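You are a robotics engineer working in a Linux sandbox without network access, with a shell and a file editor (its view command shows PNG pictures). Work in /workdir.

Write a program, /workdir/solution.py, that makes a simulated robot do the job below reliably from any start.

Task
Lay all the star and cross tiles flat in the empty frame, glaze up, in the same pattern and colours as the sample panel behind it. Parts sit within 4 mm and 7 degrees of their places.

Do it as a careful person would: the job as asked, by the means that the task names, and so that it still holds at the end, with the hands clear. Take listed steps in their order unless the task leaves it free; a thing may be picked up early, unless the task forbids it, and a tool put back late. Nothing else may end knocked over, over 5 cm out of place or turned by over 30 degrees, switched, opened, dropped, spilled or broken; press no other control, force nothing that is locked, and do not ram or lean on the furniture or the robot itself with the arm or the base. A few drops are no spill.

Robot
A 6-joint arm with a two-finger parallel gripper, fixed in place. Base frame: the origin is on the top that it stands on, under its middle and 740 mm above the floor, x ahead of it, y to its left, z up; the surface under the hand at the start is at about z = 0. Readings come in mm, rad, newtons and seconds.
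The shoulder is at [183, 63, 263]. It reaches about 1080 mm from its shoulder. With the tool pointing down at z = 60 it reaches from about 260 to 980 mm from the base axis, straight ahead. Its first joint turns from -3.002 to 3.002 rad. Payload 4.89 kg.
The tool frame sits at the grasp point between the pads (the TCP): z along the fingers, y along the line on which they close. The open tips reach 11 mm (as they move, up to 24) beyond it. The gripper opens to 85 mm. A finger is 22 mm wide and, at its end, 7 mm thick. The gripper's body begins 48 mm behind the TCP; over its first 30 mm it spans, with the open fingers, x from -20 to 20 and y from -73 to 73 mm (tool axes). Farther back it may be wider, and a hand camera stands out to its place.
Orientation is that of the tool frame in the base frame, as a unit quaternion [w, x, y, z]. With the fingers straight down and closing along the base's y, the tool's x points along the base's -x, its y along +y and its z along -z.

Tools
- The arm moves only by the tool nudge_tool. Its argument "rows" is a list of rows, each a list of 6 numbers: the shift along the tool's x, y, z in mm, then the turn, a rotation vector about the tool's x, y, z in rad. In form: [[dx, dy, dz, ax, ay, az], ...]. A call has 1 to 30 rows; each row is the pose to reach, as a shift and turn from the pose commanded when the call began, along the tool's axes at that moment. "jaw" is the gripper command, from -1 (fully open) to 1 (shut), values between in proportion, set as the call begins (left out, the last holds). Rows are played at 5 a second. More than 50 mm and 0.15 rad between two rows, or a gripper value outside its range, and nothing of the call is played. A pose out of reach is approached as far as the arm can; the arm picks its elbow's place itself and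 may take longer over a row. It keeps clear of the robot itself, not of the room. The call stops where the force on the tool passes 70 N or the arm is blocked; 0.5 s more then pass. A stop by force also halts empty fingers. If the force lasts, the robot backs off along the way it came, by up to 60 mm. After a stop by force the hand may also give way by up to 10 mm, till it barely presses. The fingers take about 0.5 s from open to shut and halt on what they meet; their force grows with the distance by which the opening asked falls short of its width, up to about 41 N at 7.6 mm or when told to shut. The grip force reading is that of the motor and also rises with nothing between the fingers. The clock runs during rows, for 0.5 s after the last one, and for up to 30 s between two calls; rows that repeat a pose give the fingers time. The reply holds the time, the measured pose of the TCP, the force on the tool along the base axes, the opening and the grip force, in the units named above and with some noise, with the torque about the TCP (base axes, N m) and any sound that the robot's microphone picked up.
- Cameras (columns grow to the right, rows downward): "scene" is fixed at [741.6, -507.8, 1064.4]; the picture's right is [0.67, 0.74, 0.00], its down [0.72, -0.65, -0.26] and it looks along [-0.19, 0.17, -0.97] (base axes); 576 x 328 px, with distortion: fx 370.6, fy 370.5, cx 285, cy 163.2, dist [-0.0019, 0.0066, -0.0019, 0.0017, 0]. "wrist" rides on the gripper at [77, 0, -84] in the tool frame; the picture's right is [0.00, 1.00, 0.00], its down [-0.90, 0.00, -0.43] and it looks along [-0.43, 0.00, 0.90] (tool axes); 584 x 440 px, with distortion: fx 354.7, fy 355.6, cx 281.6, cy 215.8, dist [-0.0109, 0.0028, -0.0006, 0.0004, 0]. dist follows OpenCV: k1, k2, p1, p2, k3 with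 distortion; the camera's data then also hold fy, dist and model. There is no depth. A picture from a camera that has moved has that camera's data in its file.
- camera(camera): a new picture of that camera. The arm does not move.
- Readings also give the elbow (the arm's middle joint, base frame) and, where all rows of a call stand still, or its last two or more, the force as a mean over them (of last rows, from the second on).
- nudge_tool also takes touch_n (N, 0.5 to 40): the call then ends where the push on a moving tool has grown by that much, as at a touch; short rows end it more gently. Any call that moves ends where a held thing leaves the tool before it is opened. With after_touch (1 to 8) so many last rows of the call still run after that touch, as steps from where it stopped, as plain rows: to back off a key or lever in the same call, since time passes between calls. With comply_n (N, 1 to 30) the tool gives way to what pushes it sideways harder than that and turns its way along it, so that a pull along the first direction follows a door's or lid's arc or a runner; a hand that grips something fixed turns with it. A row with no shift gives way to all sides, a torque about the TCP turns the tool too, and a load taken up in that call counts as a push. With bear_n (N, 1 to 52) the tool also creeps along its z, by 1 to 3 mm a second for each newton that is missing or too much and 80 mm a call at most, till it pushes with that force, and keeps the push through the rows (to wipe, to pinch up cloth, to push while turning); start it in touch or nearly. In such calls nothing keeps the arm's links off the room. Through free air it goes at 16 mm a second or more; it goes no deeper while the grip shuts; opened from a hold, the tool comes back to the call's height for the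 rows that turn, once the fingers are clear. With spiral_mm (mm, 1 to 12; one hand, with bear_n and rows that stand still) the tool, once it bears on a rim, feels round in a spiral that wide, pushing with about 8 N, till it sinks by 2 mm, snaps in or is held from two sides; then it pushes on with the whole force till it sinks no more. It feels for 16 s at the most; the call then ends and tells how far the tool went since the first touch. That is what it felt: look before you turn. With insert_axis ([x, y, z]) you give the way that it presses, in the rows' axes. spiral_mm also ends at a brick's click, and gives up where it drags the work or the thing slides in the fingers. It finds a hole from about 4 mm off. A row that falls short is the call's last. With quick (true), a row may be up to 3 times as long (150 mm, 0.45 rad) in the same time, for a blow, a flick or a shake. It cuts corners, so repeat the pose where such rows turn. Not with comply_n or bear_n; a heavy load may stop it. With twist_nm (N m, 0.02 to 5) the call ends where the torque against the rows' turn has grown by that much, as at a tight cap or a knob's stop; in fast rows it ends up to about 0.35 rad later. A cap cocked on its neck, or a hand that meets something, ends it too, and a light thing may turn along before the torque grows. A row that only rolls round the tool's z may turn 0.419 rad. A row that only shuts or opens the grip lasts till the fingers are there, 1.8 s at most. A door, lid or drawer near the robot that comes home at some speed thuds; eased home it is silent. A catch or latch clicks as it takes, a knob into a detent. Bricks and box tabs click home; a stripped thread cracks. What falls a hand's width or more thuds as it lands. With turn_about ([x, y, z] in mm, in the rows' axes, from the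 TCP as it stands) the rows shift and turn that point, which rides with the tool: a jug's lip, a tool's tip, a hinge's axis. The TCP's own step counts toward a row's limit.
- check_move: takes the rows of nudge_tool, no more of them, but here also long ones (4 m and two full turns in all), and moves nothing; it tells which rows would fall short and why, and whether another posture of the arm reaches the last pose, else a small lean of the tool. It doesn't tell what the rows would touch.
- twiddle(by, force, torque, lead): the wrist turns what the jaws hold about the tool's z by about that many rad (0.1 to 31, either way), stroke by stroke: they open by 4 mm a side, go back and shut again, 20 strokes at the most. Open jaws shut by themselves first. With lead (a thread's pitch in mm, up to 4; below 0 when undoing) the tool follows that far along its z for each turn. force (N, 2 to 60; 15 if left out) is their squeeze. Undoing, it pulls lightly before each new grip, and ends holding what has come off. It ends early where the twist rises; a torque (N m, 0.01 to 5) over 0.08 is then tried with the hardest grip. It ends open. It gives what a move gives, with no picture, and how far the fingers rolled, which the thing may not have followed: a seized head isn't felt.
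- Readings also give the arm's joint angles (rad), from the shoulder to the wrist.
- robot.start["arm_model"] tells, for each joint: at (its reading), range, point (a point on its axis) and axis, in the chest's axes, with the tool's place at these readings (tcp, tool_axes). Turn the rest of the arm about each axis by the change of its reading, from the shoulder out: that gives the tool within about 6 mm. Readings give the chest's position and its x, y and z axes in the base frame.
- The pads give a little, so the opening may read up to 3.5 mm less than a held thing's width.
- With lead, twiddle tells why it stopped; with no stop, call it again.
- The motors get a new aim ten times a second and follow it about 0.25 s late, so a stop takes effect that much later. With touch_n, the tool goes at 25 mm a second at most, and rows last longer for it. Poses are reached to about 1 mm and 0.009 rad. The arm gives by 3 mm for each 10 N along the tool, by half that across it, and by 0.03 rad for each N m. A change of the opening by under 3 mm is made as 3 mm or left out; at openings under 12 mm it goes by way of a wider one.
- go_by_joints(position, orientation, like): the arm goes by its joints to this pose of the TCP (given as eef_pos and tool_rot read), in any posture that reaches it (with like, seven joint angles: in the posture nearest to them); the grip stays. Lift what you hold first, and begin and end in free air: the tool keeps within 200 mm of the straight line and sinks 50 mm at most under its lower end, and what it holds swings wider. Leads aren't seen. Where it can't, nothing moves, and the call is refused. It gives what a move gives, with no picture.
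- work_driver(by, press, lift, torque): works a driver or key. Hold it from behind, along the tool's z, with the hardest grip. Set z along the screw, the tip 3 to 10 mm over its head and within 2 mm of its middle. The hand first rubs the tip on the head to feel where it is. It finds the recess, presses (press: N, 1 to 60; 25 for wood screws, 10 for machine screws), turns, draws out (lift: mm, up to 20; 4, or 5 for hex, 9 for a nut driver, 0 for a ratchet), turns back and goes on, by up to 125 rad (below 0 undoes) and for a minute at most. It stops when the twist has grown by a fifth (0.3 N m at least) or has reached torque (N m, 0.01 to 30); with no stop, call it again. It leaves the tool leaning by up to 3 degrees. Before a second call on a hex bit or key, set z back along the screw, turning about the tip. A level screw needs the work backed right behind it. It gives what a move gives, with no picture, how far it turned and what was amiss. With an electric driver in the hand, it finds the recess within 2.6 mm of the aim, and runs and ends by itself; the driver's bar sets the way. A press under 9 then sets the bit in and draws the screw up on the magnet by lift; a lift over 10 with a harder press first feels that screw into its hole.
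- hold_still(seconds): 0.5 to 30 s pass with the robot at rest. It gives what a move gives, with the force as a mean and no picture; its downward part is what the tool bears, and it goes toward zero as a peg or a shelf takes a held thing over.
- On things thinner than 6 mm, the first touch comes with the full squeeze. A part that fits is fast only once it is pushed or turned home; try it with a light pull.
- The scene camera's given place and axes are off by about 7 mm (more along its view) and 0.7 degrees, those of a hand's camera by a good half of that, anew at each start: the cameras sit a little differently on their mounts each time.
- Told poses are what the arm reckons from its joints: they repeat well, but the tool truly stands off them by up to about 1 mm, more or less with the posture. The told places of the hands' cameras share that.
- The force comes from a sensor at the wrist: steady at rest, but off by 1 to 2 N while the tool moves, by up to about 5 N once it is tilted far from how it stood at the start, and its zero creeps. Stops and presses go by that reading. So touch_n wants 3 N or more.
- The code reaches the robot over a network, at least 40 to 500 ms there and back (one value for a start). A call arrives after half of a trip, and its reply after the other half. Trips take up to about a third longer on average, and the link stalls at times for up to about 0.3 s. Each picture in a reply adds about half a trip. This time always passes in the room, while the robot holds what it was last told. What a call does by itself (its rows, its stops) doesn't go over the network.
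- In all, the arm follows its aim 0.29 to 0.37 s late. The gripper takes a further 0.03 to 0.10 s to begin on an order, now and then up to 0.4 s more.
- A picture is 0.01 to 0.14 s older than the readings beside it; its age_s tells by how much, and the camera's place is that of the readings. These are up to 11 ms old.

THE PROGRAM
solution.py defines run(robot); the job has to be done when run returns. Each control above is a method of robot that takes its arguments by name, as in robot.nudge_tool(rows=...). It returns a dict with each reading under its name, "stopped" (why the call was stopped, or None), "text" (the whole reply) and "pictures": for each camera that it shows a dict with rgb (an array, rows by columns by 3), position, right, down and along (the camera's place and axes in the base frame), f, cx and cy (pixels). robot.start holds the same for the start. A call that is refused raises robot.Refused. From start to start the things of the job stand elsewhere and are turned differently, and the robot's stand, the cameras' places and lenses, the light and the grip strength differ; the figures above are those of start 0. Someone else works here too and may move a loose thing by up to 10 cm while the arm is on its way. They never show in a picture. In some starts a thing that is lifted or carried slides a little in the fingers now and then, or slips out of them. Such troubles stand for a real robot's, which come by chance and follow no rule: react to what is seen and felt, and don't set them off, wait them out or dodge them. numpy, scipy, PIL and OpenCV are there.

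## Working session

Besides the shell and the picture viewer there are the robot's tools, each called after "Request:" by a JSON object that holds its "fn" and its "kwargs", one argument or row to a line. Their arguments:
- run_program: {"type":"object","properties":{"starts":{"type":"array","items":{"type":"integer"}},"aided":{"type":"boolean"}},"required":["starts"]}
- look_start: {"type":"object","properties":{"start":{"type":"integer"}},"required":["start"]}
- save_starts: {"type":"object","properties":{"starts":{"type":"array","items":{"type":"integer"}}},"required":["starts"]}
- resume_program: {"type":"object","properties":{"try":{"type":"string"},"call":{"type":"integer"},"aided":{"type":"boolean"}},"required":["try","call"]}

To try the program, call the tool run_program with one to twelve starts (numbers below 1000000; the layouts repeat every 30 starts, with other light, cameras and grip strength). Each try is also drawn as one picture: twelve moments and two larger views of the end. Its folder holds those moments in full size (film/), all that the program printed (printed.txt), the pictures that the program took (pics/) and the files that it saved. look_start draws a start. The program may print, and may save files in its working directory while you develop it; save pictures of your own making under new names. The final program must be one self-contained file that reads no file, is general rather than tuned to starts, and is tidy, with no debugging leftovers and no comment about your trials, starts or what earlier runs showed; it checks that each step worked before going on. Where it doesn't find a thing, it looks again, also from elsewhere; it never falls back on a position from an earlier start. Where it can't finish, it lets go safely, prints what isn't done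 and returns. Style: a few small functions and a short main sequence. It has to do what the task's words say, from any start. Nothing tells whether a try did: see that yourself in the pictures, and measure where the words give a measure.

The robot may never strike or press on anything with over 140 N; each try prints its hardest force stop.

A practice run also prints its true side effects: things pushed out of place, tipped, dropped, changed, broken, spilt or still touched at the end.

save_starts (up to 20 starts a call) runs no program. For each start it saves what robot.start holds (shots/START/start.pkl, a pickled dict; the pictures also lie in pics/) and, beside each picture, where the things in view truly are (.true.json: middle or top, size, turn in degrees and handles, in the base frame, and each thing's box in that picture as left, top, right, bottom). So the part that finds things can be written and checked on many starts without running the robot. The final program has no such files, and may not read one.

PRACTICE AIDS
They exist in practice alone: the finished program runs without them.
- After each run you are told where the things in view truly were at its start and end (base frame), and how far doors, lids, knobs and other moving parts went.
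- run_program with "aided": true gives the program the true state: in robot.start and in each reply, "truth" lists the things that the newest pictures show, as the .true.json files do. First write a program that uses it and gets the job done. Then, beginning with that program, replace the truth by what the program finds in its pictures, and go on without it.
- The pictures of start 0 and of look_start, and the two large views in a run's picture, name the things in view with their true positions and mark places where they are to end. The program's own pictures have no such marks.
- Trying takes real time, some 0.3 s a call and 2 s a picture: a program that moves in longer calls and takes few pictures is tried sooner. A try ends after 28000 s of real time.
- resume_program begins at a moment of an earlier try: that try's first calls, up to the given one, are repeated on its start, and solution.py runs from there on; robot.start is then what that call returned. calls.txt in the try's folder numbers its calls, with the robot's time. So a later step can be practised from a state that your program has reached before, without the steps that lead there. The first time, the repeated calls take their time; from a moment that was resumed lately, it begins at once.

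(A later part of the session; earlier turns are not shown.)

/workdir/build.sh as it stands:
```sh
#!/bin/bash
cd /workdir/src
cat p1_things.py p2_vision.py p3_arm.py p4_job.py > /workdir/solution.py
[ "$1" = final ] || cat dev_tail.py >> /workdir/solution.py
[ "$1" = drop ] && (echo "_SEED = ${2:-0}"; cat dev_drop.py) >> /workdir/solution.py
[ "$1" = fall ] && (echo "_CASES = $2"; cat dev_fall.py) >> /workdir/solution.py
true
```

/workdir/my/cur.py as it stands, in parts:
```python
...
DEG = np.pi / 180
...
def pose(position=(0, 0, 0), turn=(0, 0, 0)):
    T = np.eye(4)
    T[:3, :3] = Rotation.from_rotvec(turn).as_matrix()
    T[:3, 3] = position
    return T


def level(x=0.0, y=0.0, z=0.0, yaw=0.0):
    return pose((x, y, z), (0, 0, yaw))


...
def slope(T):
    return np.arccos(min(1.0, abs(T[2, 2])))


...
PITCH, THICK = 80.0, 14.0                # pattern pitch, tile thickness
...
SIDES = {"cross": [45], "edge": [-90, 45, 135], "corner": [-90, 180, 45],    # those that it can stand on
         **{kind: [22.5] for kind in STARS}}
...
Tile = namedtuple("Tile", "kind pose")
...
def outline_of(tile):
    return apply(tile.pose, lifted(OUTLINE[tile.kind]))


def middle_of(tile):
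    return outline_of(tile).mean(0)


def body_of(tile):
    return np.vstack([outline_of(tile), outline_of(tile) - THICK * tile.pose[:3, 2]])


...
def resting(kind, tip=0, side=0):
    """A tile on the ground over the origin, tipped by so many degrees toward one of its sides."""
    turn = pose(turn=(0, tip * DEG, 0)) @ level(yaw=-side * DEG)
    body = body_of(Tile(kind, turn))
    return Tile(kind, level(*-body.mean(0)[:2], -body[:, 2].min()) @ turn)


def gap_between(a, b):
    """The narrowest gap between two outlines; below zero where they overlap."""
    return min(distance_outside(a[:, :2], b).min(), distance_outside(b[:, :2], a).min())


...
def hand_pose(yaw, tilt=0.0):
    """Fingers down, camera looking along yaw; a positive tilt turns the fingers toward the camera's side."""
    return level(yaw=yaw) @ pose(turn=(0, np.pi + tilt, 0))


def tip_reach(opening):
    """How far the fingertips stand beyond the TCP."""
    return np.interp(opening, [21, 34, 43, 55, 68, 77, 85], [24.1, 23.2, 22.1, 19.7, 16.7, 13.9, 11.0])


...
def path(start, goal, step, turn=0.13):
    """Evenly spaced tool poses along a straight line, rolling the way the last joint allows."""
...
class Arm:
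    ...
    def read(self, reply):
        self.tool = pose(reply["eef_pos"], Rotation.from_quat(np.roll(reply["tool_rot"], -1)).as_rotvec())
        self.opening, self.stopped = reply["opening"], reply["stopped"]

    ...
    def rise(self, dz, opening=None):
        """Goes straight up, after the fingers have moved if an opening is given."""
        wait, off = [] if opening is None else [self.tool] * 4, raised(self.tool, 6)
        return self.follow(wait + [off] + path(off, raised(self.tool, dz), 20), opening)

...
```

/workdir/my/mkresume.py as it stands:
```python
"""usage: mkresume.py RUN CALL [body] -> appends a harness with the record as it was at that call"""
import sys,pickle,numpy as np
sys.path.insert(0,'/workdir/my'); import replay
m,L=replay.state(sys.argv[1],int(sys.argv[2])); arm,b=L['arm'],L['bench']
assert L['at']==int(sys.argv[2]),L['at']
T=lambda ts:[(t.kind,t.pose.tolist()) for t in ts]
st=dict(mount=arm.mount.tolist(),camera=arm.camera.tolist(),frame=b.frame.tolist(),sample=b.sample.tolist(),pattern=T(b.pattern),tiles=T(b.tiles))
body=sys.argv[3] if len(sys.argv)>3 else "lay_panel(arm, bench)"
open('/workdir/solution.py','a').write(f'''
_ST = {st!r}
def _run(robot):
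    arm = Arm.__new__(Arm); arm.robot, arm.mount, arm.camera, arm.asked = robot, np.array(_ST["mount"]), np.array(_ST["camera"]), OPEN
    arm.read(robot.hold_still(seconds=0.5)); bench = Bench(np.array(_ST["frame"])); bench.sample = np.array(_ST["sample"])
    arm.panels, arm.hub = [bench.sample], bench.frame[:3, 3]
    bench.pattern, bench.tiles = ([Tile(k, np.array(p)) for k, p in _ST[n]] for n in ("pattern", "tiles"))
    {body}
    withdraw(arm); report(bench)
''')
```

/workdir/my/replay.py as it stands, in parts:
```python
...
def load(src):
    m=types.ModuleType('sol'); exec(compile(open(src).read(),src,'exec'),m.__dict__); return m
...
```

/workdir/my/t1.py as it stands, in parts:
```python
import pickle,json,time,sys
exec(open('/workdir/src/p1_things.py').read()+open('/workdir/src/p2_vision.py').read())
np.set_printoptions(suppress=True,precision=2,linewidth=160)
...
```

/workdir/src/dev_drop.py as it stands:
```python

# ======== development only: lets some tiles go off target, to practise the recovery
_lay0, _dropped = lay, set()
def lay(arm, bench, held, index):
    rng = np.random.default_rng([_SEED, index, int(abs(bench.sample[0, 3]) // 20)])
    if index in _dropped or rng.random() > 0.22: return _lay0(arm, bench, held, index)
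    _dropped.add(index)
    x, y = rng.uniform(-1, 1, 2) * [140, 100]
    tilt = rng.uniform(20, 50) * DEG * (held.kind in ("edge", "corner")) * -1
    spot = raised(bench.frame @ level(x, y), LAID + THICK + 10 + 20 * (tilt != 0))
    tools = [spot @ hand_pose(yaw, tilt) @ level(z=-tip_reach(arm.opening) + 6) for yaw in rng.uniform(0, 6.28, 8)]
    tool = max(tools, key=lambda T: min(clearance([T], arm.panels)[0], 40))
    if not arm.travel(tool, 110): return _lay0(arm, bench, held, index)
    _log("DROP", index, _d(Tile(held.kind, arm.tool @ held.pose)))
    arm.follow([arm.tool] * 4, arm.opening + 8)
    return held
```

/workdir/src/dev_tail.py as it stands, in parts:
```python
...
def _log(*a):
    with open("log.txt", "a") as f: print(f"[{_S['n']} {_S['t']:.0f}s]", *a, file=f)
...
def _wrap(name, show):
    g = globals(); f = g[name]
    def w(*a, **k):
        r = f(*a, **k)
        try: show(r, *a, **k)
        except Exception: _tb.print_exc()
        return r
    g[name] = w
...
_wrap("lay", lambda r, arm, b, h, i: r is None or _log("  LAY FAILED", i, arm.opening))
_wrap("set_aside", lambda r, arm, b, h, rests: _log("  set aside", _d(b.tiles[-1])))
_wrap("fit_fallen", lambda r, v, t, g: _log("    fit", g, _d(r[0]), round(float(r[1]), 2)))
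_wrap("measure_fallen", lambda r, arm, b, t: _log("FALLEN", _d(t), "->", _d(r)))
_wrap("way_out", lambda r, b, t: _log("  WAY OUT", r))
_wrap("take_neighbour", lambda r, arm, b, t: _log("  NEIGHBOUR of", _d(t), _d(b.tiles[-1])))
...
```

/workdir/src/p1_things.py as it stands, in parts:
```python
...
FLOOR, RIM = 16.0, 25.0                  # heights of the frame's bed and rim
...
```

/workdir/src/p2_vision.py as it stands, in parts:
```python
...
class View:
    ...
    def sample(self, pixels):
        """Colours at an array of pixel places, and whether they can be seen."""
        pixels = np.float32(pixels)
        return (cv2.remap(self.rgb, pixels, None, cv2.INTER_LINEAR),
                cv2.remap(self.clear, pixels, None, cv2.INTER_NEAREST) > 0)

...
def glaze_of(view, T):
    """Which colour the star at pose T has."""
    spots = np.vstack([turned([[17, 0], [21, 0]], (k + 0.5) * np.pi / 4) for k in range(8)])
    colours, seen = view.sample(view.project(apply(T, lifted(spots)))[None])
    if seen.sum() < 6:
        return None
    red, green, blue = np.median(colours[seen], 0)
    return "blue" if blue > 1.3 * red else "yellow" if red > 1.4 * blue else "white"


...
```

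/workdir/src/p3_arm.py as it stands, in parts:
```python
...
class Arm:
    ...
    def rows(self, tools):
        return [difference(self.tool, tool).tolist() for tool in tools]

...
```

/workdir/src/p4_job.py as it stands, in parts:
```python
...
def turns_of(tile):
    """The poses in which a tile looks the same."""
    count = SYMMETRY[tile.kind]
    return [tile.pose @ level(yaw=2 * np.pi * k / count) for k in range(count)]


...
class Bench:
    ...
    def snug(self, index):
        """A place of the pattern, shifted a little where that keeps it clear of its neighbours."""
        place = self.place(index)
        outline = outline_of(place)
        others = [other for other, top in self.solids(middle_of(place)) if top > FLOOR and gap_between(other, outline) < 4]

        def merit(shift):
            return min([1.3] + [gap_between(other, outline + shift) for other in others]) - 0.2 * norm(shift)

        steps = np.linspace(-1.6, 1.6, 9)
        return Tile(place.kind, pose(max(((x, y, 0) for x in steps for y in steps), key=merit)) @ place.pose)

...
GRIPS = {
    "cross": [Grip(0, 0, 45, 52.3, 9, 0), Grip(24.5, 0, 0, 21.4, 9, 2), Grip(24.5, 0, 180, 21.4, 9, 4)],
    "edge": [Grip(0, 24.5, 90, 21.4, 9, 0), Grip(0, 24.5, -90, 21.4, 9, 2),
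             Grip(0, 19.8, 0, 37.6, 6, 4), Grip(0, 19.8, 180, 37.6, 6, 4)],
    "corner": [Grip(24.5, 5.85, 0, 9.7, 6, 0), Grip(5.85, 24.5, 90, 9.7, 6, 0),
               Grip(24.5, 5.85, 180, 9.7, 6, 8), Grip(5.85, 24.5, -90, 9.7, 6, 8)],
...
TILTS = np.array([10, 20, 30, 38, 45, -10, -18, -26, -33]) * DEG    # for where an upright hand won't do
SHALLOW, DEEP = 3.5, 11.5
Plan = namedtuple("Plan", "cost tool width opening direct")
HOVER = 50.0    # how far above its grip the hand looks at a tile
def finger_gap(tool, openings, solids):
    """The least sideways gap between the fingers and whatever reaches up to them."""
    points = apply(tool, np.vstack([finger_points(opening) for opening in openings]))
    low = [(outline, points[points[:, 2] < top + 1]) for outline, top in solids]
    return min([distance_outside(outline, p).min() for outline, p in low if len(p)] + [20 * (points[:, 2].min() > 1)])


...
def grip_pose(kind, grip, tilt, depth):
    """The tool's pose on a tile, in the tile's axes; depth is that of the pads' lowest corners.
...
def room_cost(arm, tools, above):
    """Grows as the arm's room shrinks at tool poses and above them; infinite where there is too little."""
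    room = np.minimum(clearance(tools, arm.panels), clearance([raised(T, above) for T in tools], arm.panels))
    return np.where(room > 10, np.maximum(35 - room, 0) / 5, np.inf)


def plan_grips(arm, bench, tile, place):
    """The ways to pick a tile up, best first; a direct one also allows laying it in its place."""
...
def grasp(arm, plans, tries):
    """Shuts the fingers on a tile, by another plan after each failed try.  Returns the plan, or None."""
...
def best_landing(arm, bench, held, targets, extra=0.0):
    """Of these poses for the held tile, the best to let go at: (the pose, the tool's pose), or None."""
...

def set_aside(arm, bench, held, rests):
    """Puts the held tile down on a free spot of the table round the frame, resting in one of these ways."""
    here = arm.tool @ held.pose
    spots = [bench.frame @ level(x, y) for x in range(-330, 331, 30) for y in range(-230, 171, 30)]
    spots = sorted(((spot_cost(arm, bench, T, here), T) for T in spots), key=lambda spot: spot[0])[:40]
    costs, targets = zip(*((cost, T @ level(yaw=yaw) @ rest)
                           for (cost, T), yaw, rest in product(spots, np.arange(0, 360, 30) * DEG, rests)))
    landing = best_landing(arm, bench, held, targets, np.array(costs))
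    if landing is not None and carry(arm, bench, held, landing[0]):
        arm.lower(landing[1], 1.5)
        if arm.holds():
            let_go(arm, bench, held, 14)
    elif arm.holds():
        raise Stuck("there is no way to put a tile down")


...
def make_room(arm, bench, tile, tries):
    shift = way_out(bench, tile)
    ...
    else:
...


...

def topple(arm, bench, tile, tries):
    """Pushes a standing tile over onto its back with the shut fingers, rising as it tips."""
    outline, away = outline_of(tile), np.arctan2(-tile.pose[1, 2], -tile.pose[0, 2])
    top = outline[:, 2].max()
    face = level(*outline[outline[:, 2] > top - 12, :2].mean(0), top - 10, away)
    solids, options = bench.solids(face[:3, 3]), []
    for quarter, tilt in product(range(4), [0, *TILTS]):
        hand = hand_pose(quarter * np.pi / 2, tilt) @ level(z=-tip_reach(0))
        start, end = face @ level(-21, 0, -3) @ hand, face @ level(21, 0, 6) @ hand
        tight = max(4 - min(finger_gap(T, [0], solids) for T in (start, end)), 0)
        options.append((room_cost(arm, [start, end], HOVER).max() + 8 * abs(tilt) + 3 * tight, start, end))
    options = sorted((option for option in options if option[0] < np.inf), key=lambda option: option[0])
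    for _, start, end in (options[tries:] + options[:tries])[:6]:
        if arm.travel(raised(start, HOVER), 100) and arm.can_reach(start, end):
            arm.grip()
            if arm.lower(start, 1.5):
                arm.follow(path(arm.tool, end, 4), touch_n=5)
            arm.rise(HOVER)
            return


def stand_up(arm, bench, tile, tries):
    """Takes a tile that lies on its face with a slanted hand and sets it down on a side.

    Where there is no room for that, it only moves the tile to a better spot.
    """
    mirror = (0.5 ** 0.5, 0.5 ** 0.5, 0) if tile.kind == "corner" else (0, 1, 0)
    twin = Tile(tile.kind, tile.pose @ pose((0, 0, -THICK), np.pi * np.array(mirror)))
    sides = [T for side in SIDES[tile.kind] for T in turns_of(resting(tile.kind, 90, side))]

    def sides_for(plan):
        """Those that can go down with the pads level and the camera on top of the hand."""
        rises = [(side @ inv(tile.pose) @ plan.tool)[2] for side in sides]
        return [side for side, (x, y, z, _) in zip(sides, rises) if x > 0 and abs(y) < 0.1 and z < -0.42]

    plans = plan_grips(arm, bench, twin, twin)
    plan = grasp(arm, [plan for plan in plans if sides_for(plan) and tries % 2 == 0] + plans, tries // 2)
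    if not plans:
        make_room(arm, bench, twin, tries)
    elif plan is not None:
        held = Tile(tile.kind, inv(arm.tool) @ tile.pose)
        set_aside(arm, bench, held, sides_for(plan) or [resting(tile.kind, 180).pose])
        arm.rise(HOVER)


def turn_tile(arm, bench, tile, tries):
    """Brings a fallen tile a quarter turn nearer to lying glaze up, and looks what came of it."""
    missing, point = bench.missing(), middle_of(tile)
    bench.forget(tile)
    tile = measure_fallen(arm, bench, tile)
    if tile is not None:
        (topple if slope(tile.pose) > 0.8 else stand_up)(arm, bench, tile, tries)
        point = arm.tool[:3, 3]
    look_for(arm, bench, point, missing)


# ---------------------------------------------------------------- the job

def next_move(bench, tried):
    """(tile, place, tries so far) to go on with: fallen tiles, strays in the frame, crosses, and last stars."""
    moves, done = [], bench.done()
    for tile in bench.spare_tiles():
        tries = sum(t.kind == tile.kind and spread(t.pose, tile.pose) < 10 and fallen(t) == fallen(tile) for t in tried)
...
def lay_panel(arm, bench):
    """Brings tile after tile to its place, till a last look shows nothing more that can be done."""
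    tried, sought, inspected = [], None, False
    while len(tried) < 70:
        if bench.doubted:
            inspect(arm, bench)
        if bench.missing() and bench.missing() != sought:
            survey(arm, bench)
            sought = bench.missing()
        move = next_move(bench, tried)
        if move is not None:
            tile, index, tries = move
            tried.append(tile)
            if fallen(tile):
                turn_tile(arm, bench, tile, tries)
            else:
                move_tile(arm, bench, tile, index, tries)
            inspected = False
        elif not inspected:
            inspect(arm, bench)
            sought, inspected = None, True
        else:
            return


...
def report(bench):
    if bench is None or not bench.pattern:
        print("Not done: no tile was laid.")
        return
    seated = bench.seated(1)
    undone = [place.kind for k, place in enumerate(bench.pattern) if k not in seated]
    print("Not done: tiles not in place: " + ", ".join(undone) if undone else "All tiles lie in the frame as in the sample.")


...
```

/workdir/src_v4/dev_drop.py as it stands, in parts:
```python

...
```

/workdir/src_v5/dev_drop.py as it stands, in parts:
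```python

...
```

```bash
cd /workdir && cp -r src src_v7 && python - <<'E'
p='src/p4_job.py'; s=open(p).read()
def rep(old,new):
    global s
    assert s.count(old)==1,(s.count(old),old); s=s.replace(old,new)
rep('''def set_aside(arm, bench, held, rests):
    """Puts the held tile down on a free spot of the table round the frame, resting in one of these ways."""
''','''def set_aside(arm, bench, held, rests, holds=()):
    """Puts the held tile down on a free spot of the table round the frame, resting in one of these ways.

    Where holds are given (tool poses in the tile's axes), it should be possible to take it up by one of them.
    """
''')
rep('''    landing = best_landing(arm, bench, held, targets, np.array(costs))
''','''    later = [np.minimum(room_cost(arm, np.array(targets) @ hold, HOVER), 40) for hold in holds]
    landing = best_landing(arm, bench, held, targets, np.array(costs) + np.min(later or [0], 0))
''')
rep('''def topple(arm, bench, tile, tries):
    """Pushes a standing tile over onto its back with the shut fingers, rising as it tips."""
    outline, away = outline_of(tile), np.arctan2(-tile.pose[1, 2], -tile.pose[0, 2])
    top = outline[:, 2].max()
    face = level(*outline[outline[:, 2] > top - 12, :2].mean(0), top - 10, away)
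    solids, options = bench.solids(face[:3, 3]), []
''','''def crest_of(tile):
    """A spot on the glaze near the top of a standing tile, with x pointing at its back."""
    outline, away = outline_of(tile), np.arctan2(-tile.pose[1, 2], -tile.pose[0, 2])
    top = outline[:, 2].max()
    return level(*outline[outline[:, 2] > top - 12, :2].mean(0), top - 10, away)


def can_topple(bench, tile):
    """Whether a standing tile has room to come down on its back."""
    outline, low = outline_of(tile), body_of(tile)[:, 2].min()
    down = outline + np.outer(outline[:, 2] - low + THICK, crest_of(tile)[:3, 0])
    return all(gap_between(other, down) > 0 for other, top in bench.solids(middle_of(tile)) if top > low + 4)


def move_standing(arm, bench, tile):
    """Pinches a standing tile by its faces and stands it on a free spot."""
    crest, solids = crest_of(tile), bench.solids(middle_of(tile))
    tools = [crest @ level(THICK / 2, 0, tip_reach(THICK)) @ hand_pose(yaw * DEG) for yaw in (-90, 90)]
    plans = [Plan(cost, tool, THICK, 2 * THICK, False) for cost, tool in zip(room_cost(arm, tools, HOVER), tools)
             if cost < np.inf and finger_gap(tool, (THICK, 2 * THICK), solids) > 1]
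    if grasp(arm, sorted(plans, key=lambda plan: plan.cost), 0):
        rest = resting(tile.kind, 90, np.arctan2(-tile.pose[2, 1], -tile.pose[2, 0]) / DEG)
        set_aside(arm, bench, Tile(tile.kind, inv(arm.tool) @ crest @ inv(crest_of(rest)) @ rest.pose), [rest.pose])
        arm.rise(HOVER)


def topple(arm, bench, tile, tries):
    """Pushes a standing tile over onto its back with the shut fingers, rising as it tips."""
    face, solids, options = crest_of(tile), bench.solids(middle_of(tile)), []
''')
rep('''    Where there is no room for that, it only moves the tile to a better spot.
    """
    mirror = (0.5 ** 0.5, 0.5 ** 0.5, 0) if tile.kind == "corner" else (0, 1, 0)
    twin = Tile(tile.kind, tile.pose @ pose((0, 0, -THICK), np.pi * np.array(mirror)))
    sides = [T for side in SIDES[tile.kind] for T in turns_of(resting(tile.kind, 90, side))]

    def sides_for(plan):
        """Those that can go down with the pads level and the camera on top of the hand."""
        rises = [(side @ inv(tile.pose) @ plan.tool)[2] for side in sides]
        return [side for side, (x, y, z, _) in zip(sides, rises) if x > 0 and abs(y) < 0.1 and z < -0.42]

    plans = plan_grips(arm, bench, twin, twin)
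    plan = grasp(arm, [plan for plan in plans if sides_for(plan) and tries % 2 == 0] + plans, tries // 2)
    if not plans:
        make_room(arm, bench, twin, tries)
    elif plan is not None:
        held = Tile(tile.kind, inv(arm.tool) @ tile.pose)
        set_aside(arm, bench, held, sides_for(plan) or [resting(tile.kind, 180).pose])
        arm.rise(HOVER)
''','''    Where there is no room for that, it only moves the tile to where there is.
    """
    mirror = (0.5 ** 0.5, 0.5 ** 0.5, 0) if tile.kind == "corner" else (0, 1, 0)
    twin = Tile(tile.kind, tile.pose @ pose((0, 0, -THICK), np.pi * np.array(mirror)))
    sides = [T for side in SIDES[tile.kind] for T in turns_of(resting(tile.kind, 90, side))]

    def sides_for(tool):
        """Those that can go down with the pads level and the camera on top of the hand."""
        rises = [(side @ inv(tile.pose) @ tool)[2] for side in sides]
        return [side for side, (x, y, z, _) in zip(sides, rises) if x > 0 and abs(y) < 0.1 and z < -0.42]

    plans = plan_grips(arm, bench, twin, twin)
    plan = grasp(arm, [plan for plan in plans if sides_for(plan.tool) and tries % 2 == 0] + plans, tries // 2)
    if not plans:
        make_room(arm, bench, twin, tries)
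    elif plan is not None:
        held = Tile(tile.kind, inv(arm.tool) @ tile.pose)
        if sides_for(plan.tool):
            set_aside(arm, bench, held, sides_for(plan.tool))
        else:
            tools = [twin.pose @ grip_pose(tile.kind, grip, tilt, DEEP) for tilt in TILTS for grip in GRIPS[tile.kind]]
            holds = [inv(tile.pose) @ tool for tool in tools if sides_for(tool)]
            set_aside(arm, bench, held, [resting(tile.kind, 180).pose], holds[:1])
        arm.rise(HOVER)
''')
rep('''    if tile is not None:
        (topple if slope(tile.pose) > 0.8 else stand_up)(arm, bench, tile, tries)
        point = arm.tool[:3, 3]
''','''    if tile is not None:
        if slope(tile.pose) < 0.8:
            stand_up(arm, bench, tile, tries)
        elif can_topple(bench, tile) == (tries % 2 == 0):
            topple(arm, bench, tile, tries)
        else:
            move_standing(arm, bench, tile)
        point = arm.tool[:3, 3]
''')
open(p,'w').write(s)
p='src/dev_tail.py'; s=open(p).read()
rep('lambda r, arm, b, h, rests: _log("  set aside"','lambda r, arm, b, *a: _log("  set aside"')
rep('_wrap("way_out"','_wrap("can_topple", lambda r, b, t: _log("  CAN TOPPLE", r))\n_wrap("way_out"')
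open(p,'w').write(s)
E
./build.sh final; cp solution.py my/cur.py; cat > my/t43.py <<'E'
import sys,numpy as np
sys.path.insert(0,'my'); from cur import *
np.set_printoptions(suppress=True,precision=2,linewidth=220)
for kind in ("corner","edge","cross","blue"):
    tile=resting(kind,180)
    mirror = (0.5 ** 0.5, 0.5 ** 0.5, 0) if tile.kind == "corner" else (0, 1, 0)
    twin = Tile(tile.kind, tile.pose @ pose((0, 0, -THICK), np.pi * np.array(mirror)))
    sides = [T for side in SIDES[tile.kind] for T in turns_of(resting(tile.kind, 90, side))]
    def sides_for(tool):
        rises = [(side @ inv(tile.pose) @ tool)[2] for side in sides]
        return [round(float(np.degrees(np.arccos(-z)))) for side, (x, y, z, _) in zip(sides, rises) if x > 0 and abs(y) < 0.1 and z < -0.42]
    print(kind,[(round(t/DEG),GRIPS[kind].index(g),sides_for(twin.pose @ grip_pose(kind,g,t,DEEP))) for t in TILTS for g in GRIPS[kind] if sides_for(twin.pose @ grip_pose(kind,g,t,DEEP))])
E
python my/t43.py; grep -n "FALLEN" runs/022_start45/log.txt | cut -c1-60; sed -n '100,112p' runs/022_start45/calls.txt | cut -c1-80;  sed -n '252,262p' runs/022_start49/calls.txt | cut -c1-80
```

```text
corner [(-26, 2, [64]), (-26, 3, [64]), (-33, 2, [57]), (-33, 3, [57])]
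edge [(-26, 1, [64]), (-33, 1, [57])]
cross [(-26, 0, [64]), (-33, 0, [57])]
blue [(-26, 1, [64]), (-33, 1, [57])]
26:[109 210s] FALLEN corner@@[231.  676.   18.8] low5.0 tip9
36:[134 253s] FALLEN corner@@[228.9 671.6  11.3] low5.0 tip9
43:[149 282s] FALLEN corner@@[229.  673.3  11.3] low5.0 tip9
55:[201 386s] FALLEN corner@@[230.4 676.7  11.3] low5.0 tip9
62:[218 419s] FALLEN corner@@[232.2 687.4  18.8] low5.0 tip9
100 200.3 s nudge_tool
101 200.5 s camera
102 203.3 s nudge_tool
103 203.6 s camera
104 205.5 s nudge_tool
105 205.8 s camera
106 207.8 s nudge_tool
107 208.1 s camera
108 210.4 s nudge_tool
109 210.7 s camera
110 217.3 s nudge_tool
111 217.6 s check_move
112 219.7 s nudge_tool
252 488.1 s camera
253 491.5 s nudge_tool
254 491.9 s camera
255 494.1 s nudge_tool
256 494.5 s camera
257 497.1 s nudge_tool
258 497.5 s camera
259 500.5 s nudge_tool
260 500.9 s camera
261 510.2 s nudge_tool
262 510.6 s check_move
```

```bash
cd /workdir && python - <<'E'
p='src/p4_job.py'; s=open(p).read()
def rep(old,new):
    global s
    assert s.count(old)==1,(s.count(old),old); s=s.replace(old,new)
rep('rests, holds=()):','rests, hold=None):')
rep('Where holds are given (tool poses in the tile\'s axes), it should be possible to take it up by one of them.',
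    'Where a hold is given (a tool pose in the tile\'s axes), the arm should have room to take it up again by that.')
rep('''    later = [np.minimum(room_cost(arm, np.array(targets) @ hold, HOVER), 40) for hold in holds]
    landing = best_landing(arm, bench, held, targets, np.array(costs) + np.min(later or [0], 0))
''','''    later = 0 if hold is None else np.minimum(room_cost(arm, np.array(targets) @ hold, HOVER), 40)
    landing = best_landing(arm, bench, held, targets, np.array(costs) + later)
''')
rep('''            tools = [twin.pose @ grip_pose(tile.kind, grip, tilt, DEEP) for tilt in TILTS for grip in GRIPS[tile.kind]]
            holds = [inv(tile.pose) @ tool for tool in tools if sides_for(tool)]
            set_aside(arm, bench, held, [resting(tile.kind, 180).pose], holds[:1])
''','''            tools = (twin.pose @ grip_pose(tile.kind, grip, tilt, DEEP) for tilt in TILTS for grip in GRIPS[tile.kind])
            hold = next(inv(tile.pose) @ tool for tool in tools if sides_for(tool))
            set_aside(arm, bench, held, [resting(tile.kind, 180).pose], hold)
''')
open(p,'w').write(s)
E
./build.sh && python my/mkresume.py runs/022_start49 256 '[turn_tile(arm, bench, [t for t in bench.tiles if fallen(t)][0], 0) for n in range(7) if any(fallen(t) for t in bench.tiles)]' && tail -5 solution.py | cut -c1-200
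```

```text
    arm.read(robot.hold_still(seconds=0.5)); bench = Bench(np.array(_ST["frame"])); bench.sample = np.array(_ST["sample"])
    arm.panels, arm.hub = [bench.sample], bench.frame[:3, 3]
    bench.pattern, bench.tiles = ([Tile(k, np.array(p)) for k, p in _ST[n]] for n in ("pattern", "tiles"))
    [turn_tile(arm, bench, [t for t in bench.tiles if fallen(t)][0], 0) for n in range(7) if any(fallen(t) for t in bench.tiles)]
    withdraw(arm); report(bench)
```

Request:
{"fn": "resume_program", "kwargs": {
  "try": "runs/022_start49",
  "call": 256
}}

```text
start 49: the program ran to its end; ended at 496 s after 1 calls; force stops 0; side effects: none; picture: runs/023_start49/film.png
truly, at the start (base frame, mm): tile frame middle [249.0, -488.0, 13.0], turned -91.0 degrees; corner tile middle [457.0, -363.0, 7.0], turned -88.0 degrees; corner tile middle [400.0, -424.0, 7.0], turned 178.0 degrees; corner tile middle [469.0, -478.0, 7.0], turned -87.0 degrees; corner tile middle [402.0, -591.0, 7.0], turned 72.0 degrees; edge tile middle [298.0, -709.0, 7.0], turned -87.0 degrees; edge tile middle [374.0, -708.0, 7.0], turned -106.0 degrees; edge tile middle [506.0, -694.0, 7.0], turned -94.0 degrees; edge tile middle [293.0, -855.0, 7.0], turned -87.0 degrees; edge tile middle [381.0, -836.0, 7.0], turned -105.0 degrees; edge tile middle [462.0, -846.0, 7.0], turned -90.0 degrees; white star tile middle [301.0, -142.0, 7.0], turned -88.0 degrees; yellow star tile middle [144.0, -267.0, 7.0], turned -92.0 degrees; blue star tile middle [431.0, -268.0, 7.0], turned -87.0 degrees; blue star tile middle [183.0, -160.0, 7.0], turned -99.0 degrees; yellow star tile middle [429.0, -153.0, 7.0], turned -80.0 degrees
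truly, at the end (base frame, mm): tile frame middle [249.0, -488.0, 13.0], turned -91.0 degrees; corner tile middle [312.0, -389.0, 23.0], turned 179.0 degrees; corner tile middle [186.0, -588.0, 23.0], turned -1.0 degrees; corner tile middle [189.0, -387.0, 23.0], turned -91.0 degrees; corner tile middle [307.0, -590.0, 23.0], turned 90.0 degrees; edge tile middle [251.0, -389.0, 23.0], turned 179.0 degrees; edge tile middle [190.0, -448.0, 23.0], turned -91.0 degrees; edge tile middle [189.0, -528.0, 23.0], turned -91.0 degrees; edge tile middle [293.0, -855.0, 7.0], turned -87.0 degrees; edge tile middle [198.0, -681.0, 7.0], turned 5.0 degrees; white star tile middle [301.0, -142.0, 7.0], turned -88.0 degrees; yellow star tile middle [144.0, -267.0, 7.0], turned -92.0 degrees; blue star tile middle [431.0, -268.0, 7.0], turned -87.0 degrees; blue star tile middle [183.0, -160.0, 7.0], turned -99.0 degrees; white star tile middle [314.0, -270.0, 7.0], turned -70.0 degrees; cross tile middle [250.0, -449.0, 23.0], turned 0.0 degrees
Not done: tiles not in place: edge, edge, edge, white, yellow, blue, blue, yellow, white
```

```bash
cd /workdir && ./build.sh && python my/mkresume.py runs/022_start49 256 'look_for(arm, bench, [200, -680]); [turn_tile(arm, bench, [t for t in bench.tiles if fallen(t)][0], 0) for n in range(7) if any(fallen(t) for t in bench.tiles)]'
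```

```text
(no output)
```

Request:
{"fn": "resume_program", "kwargs": {
  "try": "runs/022_start49",
  "call": 256
}}

```text
start 49: the program crashed; ended at 499 s after 3 calls; force stops 0; side effects: none; picture: runs/024_start49/film.png
truly, at the start (base frame, mm): tile frame middle [249.0, -488.0, 13.0], turned -91.0 degrees; corner tile middle [457.0, -363.0, 7.0], turned -88.0 degrees; corner tile middle [400.0, -424.0, 7.0], turned 178.0 degrees; corner tile middle [469.0, -478.0, 7.0], turned -87.0 degrees; corner tile middle [402.0, -591.0, 7.0], turned 72.0 degrees; edge tile middle [298.0, -709.0, 7.0], turned -87.0 degrees; edge tile middle [374.0, -708.0, 7.0], turned -106.0 degrees; edge tile middle [506.0, -694.0, 7.0], turned -94.0 degrees; edge tile middle [293.0, -855.0, 7.0], turned -87.0 degrees; edge tile middle [381.0, -836.0, 7.0], turned -105.0 degrees; edge tile middle [462.0, -846.0, 7.0], turned -90.0 degrees; white star tile middle [301.0, -142.0, 7.0], turned -88.0 degrees; yellow star tile middle [144.0, -267.0, 7.0], turned -92.0 degrees; blue star tile middle [431.0, -268.0, 7.0], turned -87.0 degrees; blue star tile middle [183.0, -160.0, 7.0], turned -99.0 degrees; yellow star tile middle [429.0, -153.0, 7.0], turned -80.0 degrees
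truly, at the end (base frame, mm): tile frame middle [249.0, -488.0, 13.0], turned -91.0 degrees; corner tile middle [312.0, -389.0, 23.0], turned 179.0 degrees; corner tile middle [186.0, -588.0, 23.0], turned -1.0 degrees; corner tile middle [189.0, -387.0, 23.0], turned -91.0 degrees; corner tile middle [307.0, -590.0, 23.0], turned 90.0 degrees; edge tile middle [251.0, -389.0, 23.0], turned 179.0 degrees; edge tile middle [189.0, -528.0, 23.0], turned -91.0 degrees; edge tile middle [293.0, -855.0, 7.0], turned -87.0 degrees; edge tile middle [198.0, -681.0, 7.0], turned 5.0 degrees; edge tile middle [462.0, -846.0, 7.0], turned -90.0 degrees; white star tile middle [301.0, -142.0, 7.0], turned -88.0 degrees; yellow star tile middle [144.0, -267.0, 7.0], turned -92.0 degrees; blue star tile middle [431.0, -268.0, 7.0], turned -87.0 degrees; blue star tile middle [183.0, -160.0, 7.0], turned -99.0 degrees; white star tile middle [314.0, -270.0, 7.0], turned -70.0 degrees; cross tile middle [250.0, -449.0, 23.0], turned 0.0 degrees
Traceback (most recent call last):
  File "solution.py", line 1703, in run
    try: _run(rec)
         ~~~~^^^^^
  File "solution.py", line 1714, in _run
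    look_for(arm, bench, [200, -680]); [turn_tile(arm, bench, [t for t in bench.tiles if fallen(t)][0], 0) for n in range(7) if any(fallen(t) for t in bench.tiles)]
    ~~~~~~~~^^^^^^^^^^^^^^^^^^^^^^^^^
  File "solution.py", line 1676, in look_for
    if was: _log("LOOK_FOR", p, was, "->", dict(b.missing()), [_d(t) for t in b.spare_tiles() if norm((t.pose[:3, 3] - p)[:2]) < 150])
                                                                                                       ~~~~~~~~~~~~~~^~~
ValueError: operands could not be broadcast together with shapes (3,) (2,)
```

```bash
cd /workdir && grep -v "    fit" runs/024_start49/log.txt | cut -c1-190; ./build.sh && python my/mkresume.py runs/022_start45 105 'look_for(arm, bench, [231, 676]); [turn_tile(arm, bench, [t for t in bench.tiles if fallen(t)][0], 0) for n in range(7) if any(fallen(t) for t in bench.tiles)]'
```

```text
[3 498s] real 4 cpu 2
```

Request:
{"fn": "resume_program", "kwargs": {
  "try": "runs/022_start45",
  "call": 105
}}

```text
start 45: the program crashed; ended at 213 s after 5 calls; force stops 0; side effects: none; picture: runs/025_start45/film.png
truly, at the start (base frame, mm): tile frame middle [305.0, 528.0, 13.0], turned 93.0 degrees; corner tile middle [156.0, 403.0, 7.0], turned 104.0 degrees; corner tile middle [158.0, 487.0, 7.0], turned 98.0 degrees; corner tile middle [154.0, 570.0, 7.0], turned 107.0 degrees; corner tile middle [136.0, 677.0, 7.0], turned 98.0 degrees; edge tile middle [354.0, 757.0, 7.0], turned 96.0 degrees; edge tile middle [288.0, 727.0, 7.0], turned 90.0 degrees; edge tile middle [197.0, 742.0, 7.0], turned 85.0 degrees; edge tile middle [297.0, 905.0, 7.0], turned 91.0 degrees; edge tile middle [216.0, 849.0, 7.0], turned 74.0 degrees; edge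 tile middle [54.0, 794.0, 7.0], turned 72.0 degrees; white star tile middle [294.0, 187.0, 7.0], turned 90.0 degrees; yellow star tile middle [503.0, 362.0, 7.0], turned 81.0 degrees; blue star tile middle [179.0, 316.0, 7.0], turned 88.0 degrees; blue star tile middle [425.0, 170.0, 7.0], turned 66.0 degrees; yellow star tile middle [191.0, 164.0, 7.0], turned 106.0 degrees
truly, at the end (base frame, mm): tile frame middle [305.0, 528.0, 13.0], turned 93.0 degrees; corner tile middle [241.0, 625.0, 23.0], turned -87.0 degrees; corner tile middle [360.0, 632.0, 23.0], turned -178.0 degrees; corner tile middle [371.0, 431.0, 23.0], turned 91.0 degrees; corner tile middle [236.0, 678.0, 18.0], turned -96.0 degrees; edge tile middle [354.0, 757.0, 7.0], turned 96.0 degrees; edge tile middle [311.0, 429.0, 23.0], turned 3.0 degrees; edge tile middle [197.0, 742.0, 7.0], turned 85.0 degrees; edge tile middle [297.0, 905.0, 7.0], turned 91.0 degrees; edge tile middle [216.0, 849.0, 7.0], turned 74.0 degrees; edge tile middle [54.0, 794.0, 7.0], turned 72.0 degrees; white star tile middle [294.0, 187.0, 7.0], turned 90.0 degrees; yellow star tile middle [503.0, 362.0, 7.0], turned 81.0 degrees; blue star tile middle [179.0, 316.0, 7.0], turned 88.0 degrees; blue star tile middle [425.0, 170.0, 7.0], turned 66.0 degrees; yellow star tile middle [191.0, 164.0, 7.0], turned 106.0 degrees
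Traceback (most recent call last):
  File "solution.py", line 1703, in run
    try: _run(rec)
         ~~~~^^^^^
  File "solution.py", line 1714, in _run
    look_for(arm, bench, [231, 676]); [turn_tile(arm, bench, [t for t in bench.tiles if fallen(t)][0], 0) for n in range(7) if any(fallen(t) for t in bench.tiles)]
    ~~~~~~~~^^^^^^^^^^^^^^^^^^^^^^^^
  File "solution.py", line 1676, in look_for
    if was: _log("LOOK_FOR", p, was, "->", dict(b.missing()), [_d(t) for t in b.spare_tiles() if norm((t.pose[:3, 3] - p)[:2]) < 150])
                                                                                                       ~~~~~~~~~~~~~~^~~
ValueError: operands could not be broadcast together with shapes (3,) (2,)
```

```bash
cd /workdir && grep -v "    fit" runs/025_start45/log.txt | cut -c1-190
```

```text
[5 212s] real 8 cpu 2
```

```bash
cd /workdir && ./build.sh && python my/mkresume.py runs/022_start49 256 'look_for(arm, bench, [200, -680, 0]); [turn_tile(arm, bench, [t for t in bench.tiles if fallen(t)][0], 0) for n in range(7) if any(fallen(t) for t in bench.tiles)]'
```

```text
(no output)
```

Request:
{"fn": "resume_program", "kwargs": {
  "try": "runs/022_start49",
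  "call": 256
}}

```text
start 49: the program ran to its end; ended at 631 s after 57 calls; force stops 0; side effects: none; picture: runs/026_start49/film.png
truly, at the start (base frame, mm): tile frame middle [249.0, -488.0, 13.0], turned -91.0 degrees; corner tile middle [457.0, -363.0, 7.0], turned -88.0 degrees; corner tile middle [400.0, -424.0, 7.0], turned 178.0 degrees; corner tile middle [469.0, -478.0, 7.0], turned -87.0 degrees; corner tile middle [402.0, -591.0, 7.0], turned 72.0 degrees; edge tile middle [298.0, -709.0, 7.0], turned -87.0 degrees; edge tile middle [374.0, -708.0, 7.0], turned -106.0 degrees; edge tile middle [506.0, -694.0, 7.0], turned -94.0 degrees; edge tile middle [293.0, -855.0, 7.0], turned -87.0 degrees; edge tile middle [381.0, -836.0, 7.0], turned -105.0 degrees; edge tile middle [462.0, -846.0, 7.0], turned -90.0 degrees; white star tile middle [301.0, -142.0, 7.0], turned -88.0 degrees; yellow star tile middle [144.0, -267.0, 7.0], turned -92.0 degrees; blue star tile middle [431.0, -268.0, 7.0], turned -87.0 degrees; blue star tile middle [183.0, -160.0, 7.0], turned -99.0 degrees; yellow star tile middle [429.0, -153.0, 7.0], turned -80.0 degrees
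truly, at the end (base frame, mm): tile frame middle [249.0, -488.0, 13.0], turned -91.0 degrees; corner tile middle [312.0, -389.0, 23.0], turned 179.0 degrees; corner tile middle [186.0, -588.0, 23.0], turned -1.0 degrees; corner tile middle [189.0, -387.0, 23.0], turned -91.0 degrees; edge tile middle [251.0, -389.0, 23.0], turned 179.0 degrees; edge tile middle [189.0, -528.0, 23.0], turned -91.0 degrees; edge tile middle [293.0, -855.0, 7.0], turned -87.0 degrees; edge tile middle [174.0, -709.0, 7.0], turned 119.0 degrees; yellow star tile middle [144.0, -267.0, 7.0], turned -92.0 degrees; blue star tile middle [431.0, -268.0, 7.0], turned -87.0 degrees; blue star tile middle [183.0, -160.0, 7.0], turned -99.0 degrees; white star tile middle [314.0, -270.0, 7.0], turned -70.0 degrees; cross tile middle [250.0, -449.0, 23.0], turned 0.0 degrees
Not done: tiles not in place: edge, edge, edge, white, yellow, blue, blue, yellow, white
```

```bash
cd /workdir && grep -v "    fit" runs/026_start49/log.txt | cut -c1-190; ./build.sh && python my/mkresume.py runs/022_start45 105 'look_for(arm, bench, [231, 676, 0]); [turn_tile(arm, bench, [t for t in bench.tiles if fallen(t)][0], 0) for n in range(7) if any(fallen(t) for t in bench.tiles)]'
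```

```text
[3 498s] LOOK_FOR [200, -680, 0] {'edge': 1} -> {} ['edge@@[ 199.9 -680.4   12. ] low5.0 tip180 down-0 n180']
[7 504s] FALLEN edge@@[ 199.9 -680.4   12. ] low5.0 tip180 down-0 n180 -> edge@@[ 200.2 -678.2    7. ] low0.0 tip180 down-0 n-175
[12 522s]   grasp cost 0.3 w 21.4 got 21.5 tilt 0 direct True [ 200.7 -687.2   29.3]
[13 524s] STOP stopped in row 6: the held thing left the tool; the commanded pose is now the measured one [251.1, -729.3, 89.0] [-0.4, -0.2, -0.1] 0.0
[14 525s]   set aside cross@[ 249.  -527.6   30. ] y90.1 s0.0
[17 530s] LOOK_FOR [ 251.4 -729.1  139.1] {'edge': 1} -> {} ['edge@[ 274.5 -855.6   14. ] y-87.3 s0.0', 'edge@@[ 222.5 -701.8   12. ] low5.0 tip180 down-0 n-165']
[21 535s] FALLEN edge@@[ 222.5 -701.8   12. ] low5.0 tip180 down-0 n-165 -> edge@@[ 219.5 -699.9    7. ] low-0.0 tip180 down-0 n-159
[26 552s]   grasp cost 0.4 w 21.4 got 21.5 tilt 0 direct True [ 222.9 -708.7   29.6]
[29 562s]   set aside edge@@[ 135.7 -725.6    8.6] low1.5 tip180 down33 n176
[34 567s] FALLEN edge@@[ 135.7 -725.6    8.6] low1.5 tip180 down33 n176 -> edge@@[ 136.7 -725.5    7. ] low-0.0 tip180 down-0 n-150
[40 588s]   grasp cost 21.3 w 21.4 got 21.1 tilt 26 direct False [ 146.4 -742.8   28.5]
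[42 599s] STOP stopped in row 19: the force on the tool changed by as much as was asked; the commanded pose now lies on the r [177.2, -707.4, 36.9] [-0.1, 3.0, 2.0] 21.1
[44 603s]   set aside edge@@[ 195.8 -696.9   17.1] low2.6 tip90 down-90 n29
[49 610s] FALLEN edge@@[ 195.8 -696.9   17.1] low2.6 tip90 down-90 n29 -> edge@@[ 199.2 -695.5   14.5] low0.0 tip90 down-90 n29
[49 610s]   CAN TOPPLE True
[57 630s] LOOK_FOR [ 187.2 -701.7  107.2] {'edge': 1} -> {} ['edge@[ 192.6 -699.1   14. ] y118.7 s0.0']
[57 630s] real 125 cpu 28
```

Request:
{"fn": "resume_program", "kwargs": {
  "try": "runs/022_start45",
  "call": 105
}}

```text
start 45: the program ran to its end; ended at 283 s after 32 calls; force stops 0; side effects: none; picture: runs/027_start45/film.png
truly, at the start (base frame, mm): tile frame middle [305.0, 528.0, 13.0], turned 93.0 degrees; corner tile middle [156.0, 403.0, 7.0], turned 104.0 degrees; corner tile middle [158.0, 487.0, 7.0], turned 98.0 degrees; corner tile middle [154.0, 570.0, 7.0], turned 107.0 degrees; corner tile middle [136.0, 677.0, 7.0], turned 98.0 degrees; edge tile middle [354.0, 757.0, 7.0], turned 96.0 degrees; edge tile middle [288.0, 727.0, 7.0], turned 90.0 degrees; edge tile middle [197.0, 742.0, 7.0], turned 85.0 degrees; edge tile middle [297.0, 905.0, 7.0], turned 91.0 degrees; edge tile middle [216.0, 849.0, 7.0], turned 74.0 degrees; edge tile middle [54.0, 794.0, 7.0], turned 72.0 degrees; white star tile middle [294.0, 187.0, 7.0], turned 90.0 degrees; yellow star tile middle [503.0, 362.0, 7.0], turned 81.0 degrees; blue star tile middle [179.0, 316.0, 7.0], turned 88.0 degrees; blue star tile middle [425.0, 170.0, 7.0], turned 66.0 degrees; yellow star tile middle [191.0, 164.0, 7.0], turned 106.0 degrees
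truly, at the end (base frame, mm): tile frame middle [305.0, 528.0, 13.0], turned 93.0 degrees; corner tile middle [241.0, 625.0, 23.0], turned -87.0 degrees; corner tile middle [360.0, 632.0, 23.0], turned -178.0 degrees; corner tile middle [371.0, 431.0, 23.0], turned 91.0 degrees; corner tile middle [476.0, 601.0, 7.0], turned -90.0 degrees; edge tile middle [354.0, 757.0, 7.0], turned 96.0 degrees; edge tile middle [311.0, 429.0, 23.0], turned 3.0 degrees; edge tile middle [197.0, 742.0, 7.0], turned 85.0 degrees; edge tile middle [297.0, 905.0, 7.0], turned 91.0 degrees; edge tile middle [216.0, 849.0, 7.0], turned 74.0 degrees; edge tile middle [54.0, 794.0, 7.0], turned 72.0 degrees; yellow star tile middle [503.0, 362.0, 7.0], turned 81.0 degrees; blue star tile middle [179.0, 316.0, 7.0], turned 88.0 degrees; blue star tile middle [425.0, 170.0, 7.0], turned 66.0 degrees; yellow star tile middle [191.0, 164.0, 7.0], turned 106.0 degrees; white star tile middle [308.0, 283.0, 7.0], turned 93.0 degrees
Not done: tiles not in place: corner, edge, edge, edge, edge, edge, cross, cross, white, yellow, blue, blue, yellow, white
```

```bash
cd /workdir && grep -v "    fit" runs/027_start45/log.txt | cut -c1-190
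```

```text
[5 212s] LOOK_FOR [231, 676, 0] {'corner': 1} -> {} ['edge@[217.  740.2  14. ] y85.0 s0.0', 'corner@@[230.9 676.   18.8] low5.0 tip90 down180 n90']
[9 217s] FALLEN corner@@[230.9 676.   18.8] low5.0 tip90 down180 n90 -> corner@@[232.  677.3  13.8] low0.0 tip90 down180 n97
[9 217s]   CAN TOPPLE False
[15 238s]   grasp cost 0.0 w 14.0 got 14.0 tilt 0 direct False [222.7 676.2  50.5]
[18 249s]   set aside corner@@[470.2 627.5  14.8] low0.9 tip90 down-180 n93
[23 254s] FALLEN corner@@[470.2 627.5  14.8] low0.9 tip90 down-180 n93 -> corner@@[470.2 627.6  13.8] low0.0 tip90 down180 n94
[23 254s]   CAN TOPPLE True
[32 282s] LOOK_FOR [462.3 612.2 106.8] {'corner': 1} -> {} ['cross@[473.  753.5  14. ] y82.8 s0.0', 'corner@[456.6 619.4  14. ] y-89.9 s0.0']
[32 282s] real 63 cpu 12
```

```bash
cd /workdir && ./build.sh final && cat > my/lint.py <<'E'
import ast,re,collections
src=open('solution.py').read(); tree=ast.parse(src)
loads=collections.Counter(n.id for n in ast.walk(tree) if isinstance(n,ast.Name) and isinstance(n.ctx,ast.Load))
attrs=collections.Counter(n.attr for n in ast.walk(tree) if isinstance(n,ast.Attribute) and isinstance(n.ctx,ast.Load))
for n in tree.body:
    names=[]
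    if isinstance(n,(ast.FunctionDef,ast.ClassDef)): names=[n.name]
    if isinstance(n,ast.Assign): names=[x.id for t in n.targets for x in ast.walk(t) if isinstance(x,ast.Name)]
    if isinstance(n,(ast.Import,ast.ImportFrom)): names=[a.asname or a.name for a in n.names]
    for k in names:
        if not loads[k] and k!='run': print('unused',k)
    if isinstance(n,ast.ClassDef):
        for f in n.body:
            if isinstance(f,ast.FunctionDef) and not attrs[f.name] and f.name!='__init__': print('unused method',f.name)
for f in ast.walk(tree):
    if isinstance(f,ast.FunctionDef):
        L={n.id for n in ast.walk(f) if isinstance(n,ast.Name) and isinstance(n.ctx,ast.Load)}
        S={n.id for n in ast.walk(f) if isinstance(n,ast.Name) and isinstance(n.ctx,ast.Store)}|{a.arg for a in f.args.args}
        for k in S-L-{'_','self'}: print('unused local',f.name,k)
        if f.end_lineno-f.lineno>26: print('long',f.name,f.end_lineno-f.lineno)
for i,l in enumerate(src.split('\n'),1):
    if len(l)>120: print('wide',i,len(l),l.strip()[:70])
print(len(src.split('\n')),'lines')
E
python my/lint.py
```

```text
long matches 28
unused local glaze_of green
wide 924 123 others = [other for other, top in self.solids(middle_of(place)) if top
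wide 1620 125 print("Not done: tiles not in place: " + ", ".join(undone) if undone e
1633 lines
```

```bash
cd /workdir && python - <<'E'
import pickle,glob,collections
c=collections.Counter(); ex={}
for f in sorted(glob.glob('runs/0*/rec.pkl')):
    try: start,calls=pickle.load(open(f,'rb'))
    except Exception as e: continue
    for n,k,o in calls:
        if n=='check_move':
            key=(type(o).__name__,tuple(sorted(o))); c[key]+=1; ex.setdefault(key,(f,o))
for k,v in c.items(): print(v,k,str(ex[k])[:700],'\n')
E
```

```text
1264 ('dict', ('every row is in reach', 'pictures', 'stopped', 'text')) ('runs/007_start0/rec.pkl', {'stopped': None, 'text': 'every row is in reach', 'every row is in reach': '', 'pictures': {}}) 
```

```bash
cd /workdir && grep -rhE "fall short" runs/*/printed.txt runs/*/log.txt 2>/dev/null | cut -c1-260 | sort | uniq -c | sort -rn | head -8; grep -n "fall short\|in reach" src_v1/*.py src_v3/*.py my/*.py | grep -v cur.py | cut -c1-200 | head
```

```text
      1 {'stopped': None, 'text': "would fall short: row 1 (row 1: the arm would meet the robot's body; short by 373.0 mm and 1.065 rad; another posture of the arm reaches the last pose)", 'would fall short': "row 1 (row 1: the arm would meet the robot's body; short b
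      1 q6-0.4 [ 1.86 -0.06  2.21  2.37  1.84 -2.71] | would fall short: row 9, 10, 11, 12 (row 9: joint 6 at its end (1 is at the shoulder); short by 8.0 mm and 1.379 rad; no clear posture reaches the last pose from here; it does with the tool turned by [0.035, 0.244
      1 q6+0.4 [ 1.86 -0.06  2.21  2.37  1.84 -1.91] | would fall short: row 11, 12 (row 11: joint 6 at its end (1 is at the shoulder); short by 7.0 mm and 1.449 rad; no clear posture reaches the last pose from here; it does with the tool turned by [0.209, 0.14, 0.087
      1 q5-0.3 [ 1.86 -0.06  2.21  2.37  1.54 -2.31] | would fall short: row 10, 11, 12 (row 10: joint 6 at its end (1 is at the shoulder); short by 9.0 mm and 1.449 rad; no clear posture reaches the last pose from here; it does with the tool turned by [0.14, 0.227, 0
      1 q5+0.2 [ 1.86 -0.06  2.21  2.37  2.04 -2.31] | would fall short: row 10, 11, 12 (row 10: joint 6 at its end (1 is at the shoulder); short by 6.0 mm and 1.344 rad; no clear posture reaches the last pose from here; it does with the tool turned by [0.122, 0.192, 
      1 q4-0.4 [ 1.86 -0.06  2.21  1.97  1.84 -2.31] | would fall short: row 10, 11, 12 (row 10: joint 6 at its end (1 is at the shoulder); short by 7.0 mm and 1.449 rad; no clear posture reaches the last pose from here; it does with the tool turned by [0.122, 0.227, 
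      1 q4-0.2 [ 1.86 -0.06  2.21  2.17  1.84 -2.31] | would fall short: row 10, 11, 12 (row 10: joint 6 at its end (1 is at the shoulder); short by 7.0 mm and 1.414 rad; no clear posture reaches the last pose from here; it does with the tool turned by [0.122, 0.227, 
      1 q4+0.2 [ 1.86 -0.06  2.21  2.57  1.84 -2.31] | would fall short: row 10, 11, 12 (row 10: joint 6 at its end (1 is at the shoulder); short by 8.0 mm and 1.379 rad; no clear posture reaches the last pose from here; it does with the tool turned by [0.14, 0.192, 0
src_v1/dev_tail.py:19:                if any(w in line for w in ("sound", "leant", "fell short", "fall short", "heard", "thud")): _log("TEXT", line[:200])
src_v1/p2_vision.py:146:    for reach in reaches:
src_v1/p3_arm.py:199:        return "would fall short" not in self.robot.check_move(rows=self.rows(tools))
src_v3/dev_tail.py:19:                if any(w in line for w in ("sound", "leant", "out of reach", "fell short", "fall short", "heard", "thud")): _log("TEXT", line[:200])
src_v3/p2_vision.py:151:    for reach in reaches:
src_v3/p3_arm.py:198:        return "would fall short" not in self.robot.check_move(rows=self.rows(tools))
my/solution_v2dev.py:375:    for reach in reaches:
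my/solution_v2dev.py:657:        return "would fall short" not in self.robot.check_move(rows=self.rows(tools))
my/solution_v2dev.py:1256:                if any(w in line for w in ("sound", "leant", "fell short", "fall short", "heard", "thud")): _log("TEXT", line[:200])
```

```bash
cd /workdir && python - <<'E'
def edit(p,*pairs):
    s=open(p).read()
    for old,new in pairs:
        assert s.count(old)==1,(s.count(old),old); s=s.replace(old,new)
    open(p,'w').write(s)
edit('src/p3_arm.py',('not in self.robot.check_move(rows=self.rows(tools))','not in self.robot.check_move(rows=self.rows(tools))["text"]'))
edit('src/p2_vision.py',('red, green, blue = np.median(colours[seen], 0)','red, _, blue = np.median(colours[seen], 0)'))
edit('src/p4_job.py',
('''        others = [other for other, top in self.solids(middle_of(place)) if top > FLOOR and gap_between(other, outline) < 4]
''','''        others = [other for other, top in self.solids(middle_of(place))
                  if top > FLOOR and gap_between(other, outline) < 4]
'''),
('''    print("Not done: tiles not in place: " + ", ".join(undone) if undone else "All tiles lie in the frame as in the sample.")
''','''    if undone:
        print("Not done: these tiles aren't in their places:", ", ".join(undone))
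    else:
        print("All tiles lie in the frame as in the sample.")
'''),
('while len(tried) < 70:','while len(tried) < MOST_MOVES:'),
('''# ---------------------------------------------------------------- the job

''','''# ---------------------------------------------------------------- the job

MOST_MOVES = 80


'''))
E
./build.sh final && python my/lint.py && ./build.sh
```

```text
long matches 28
1640 lines
```

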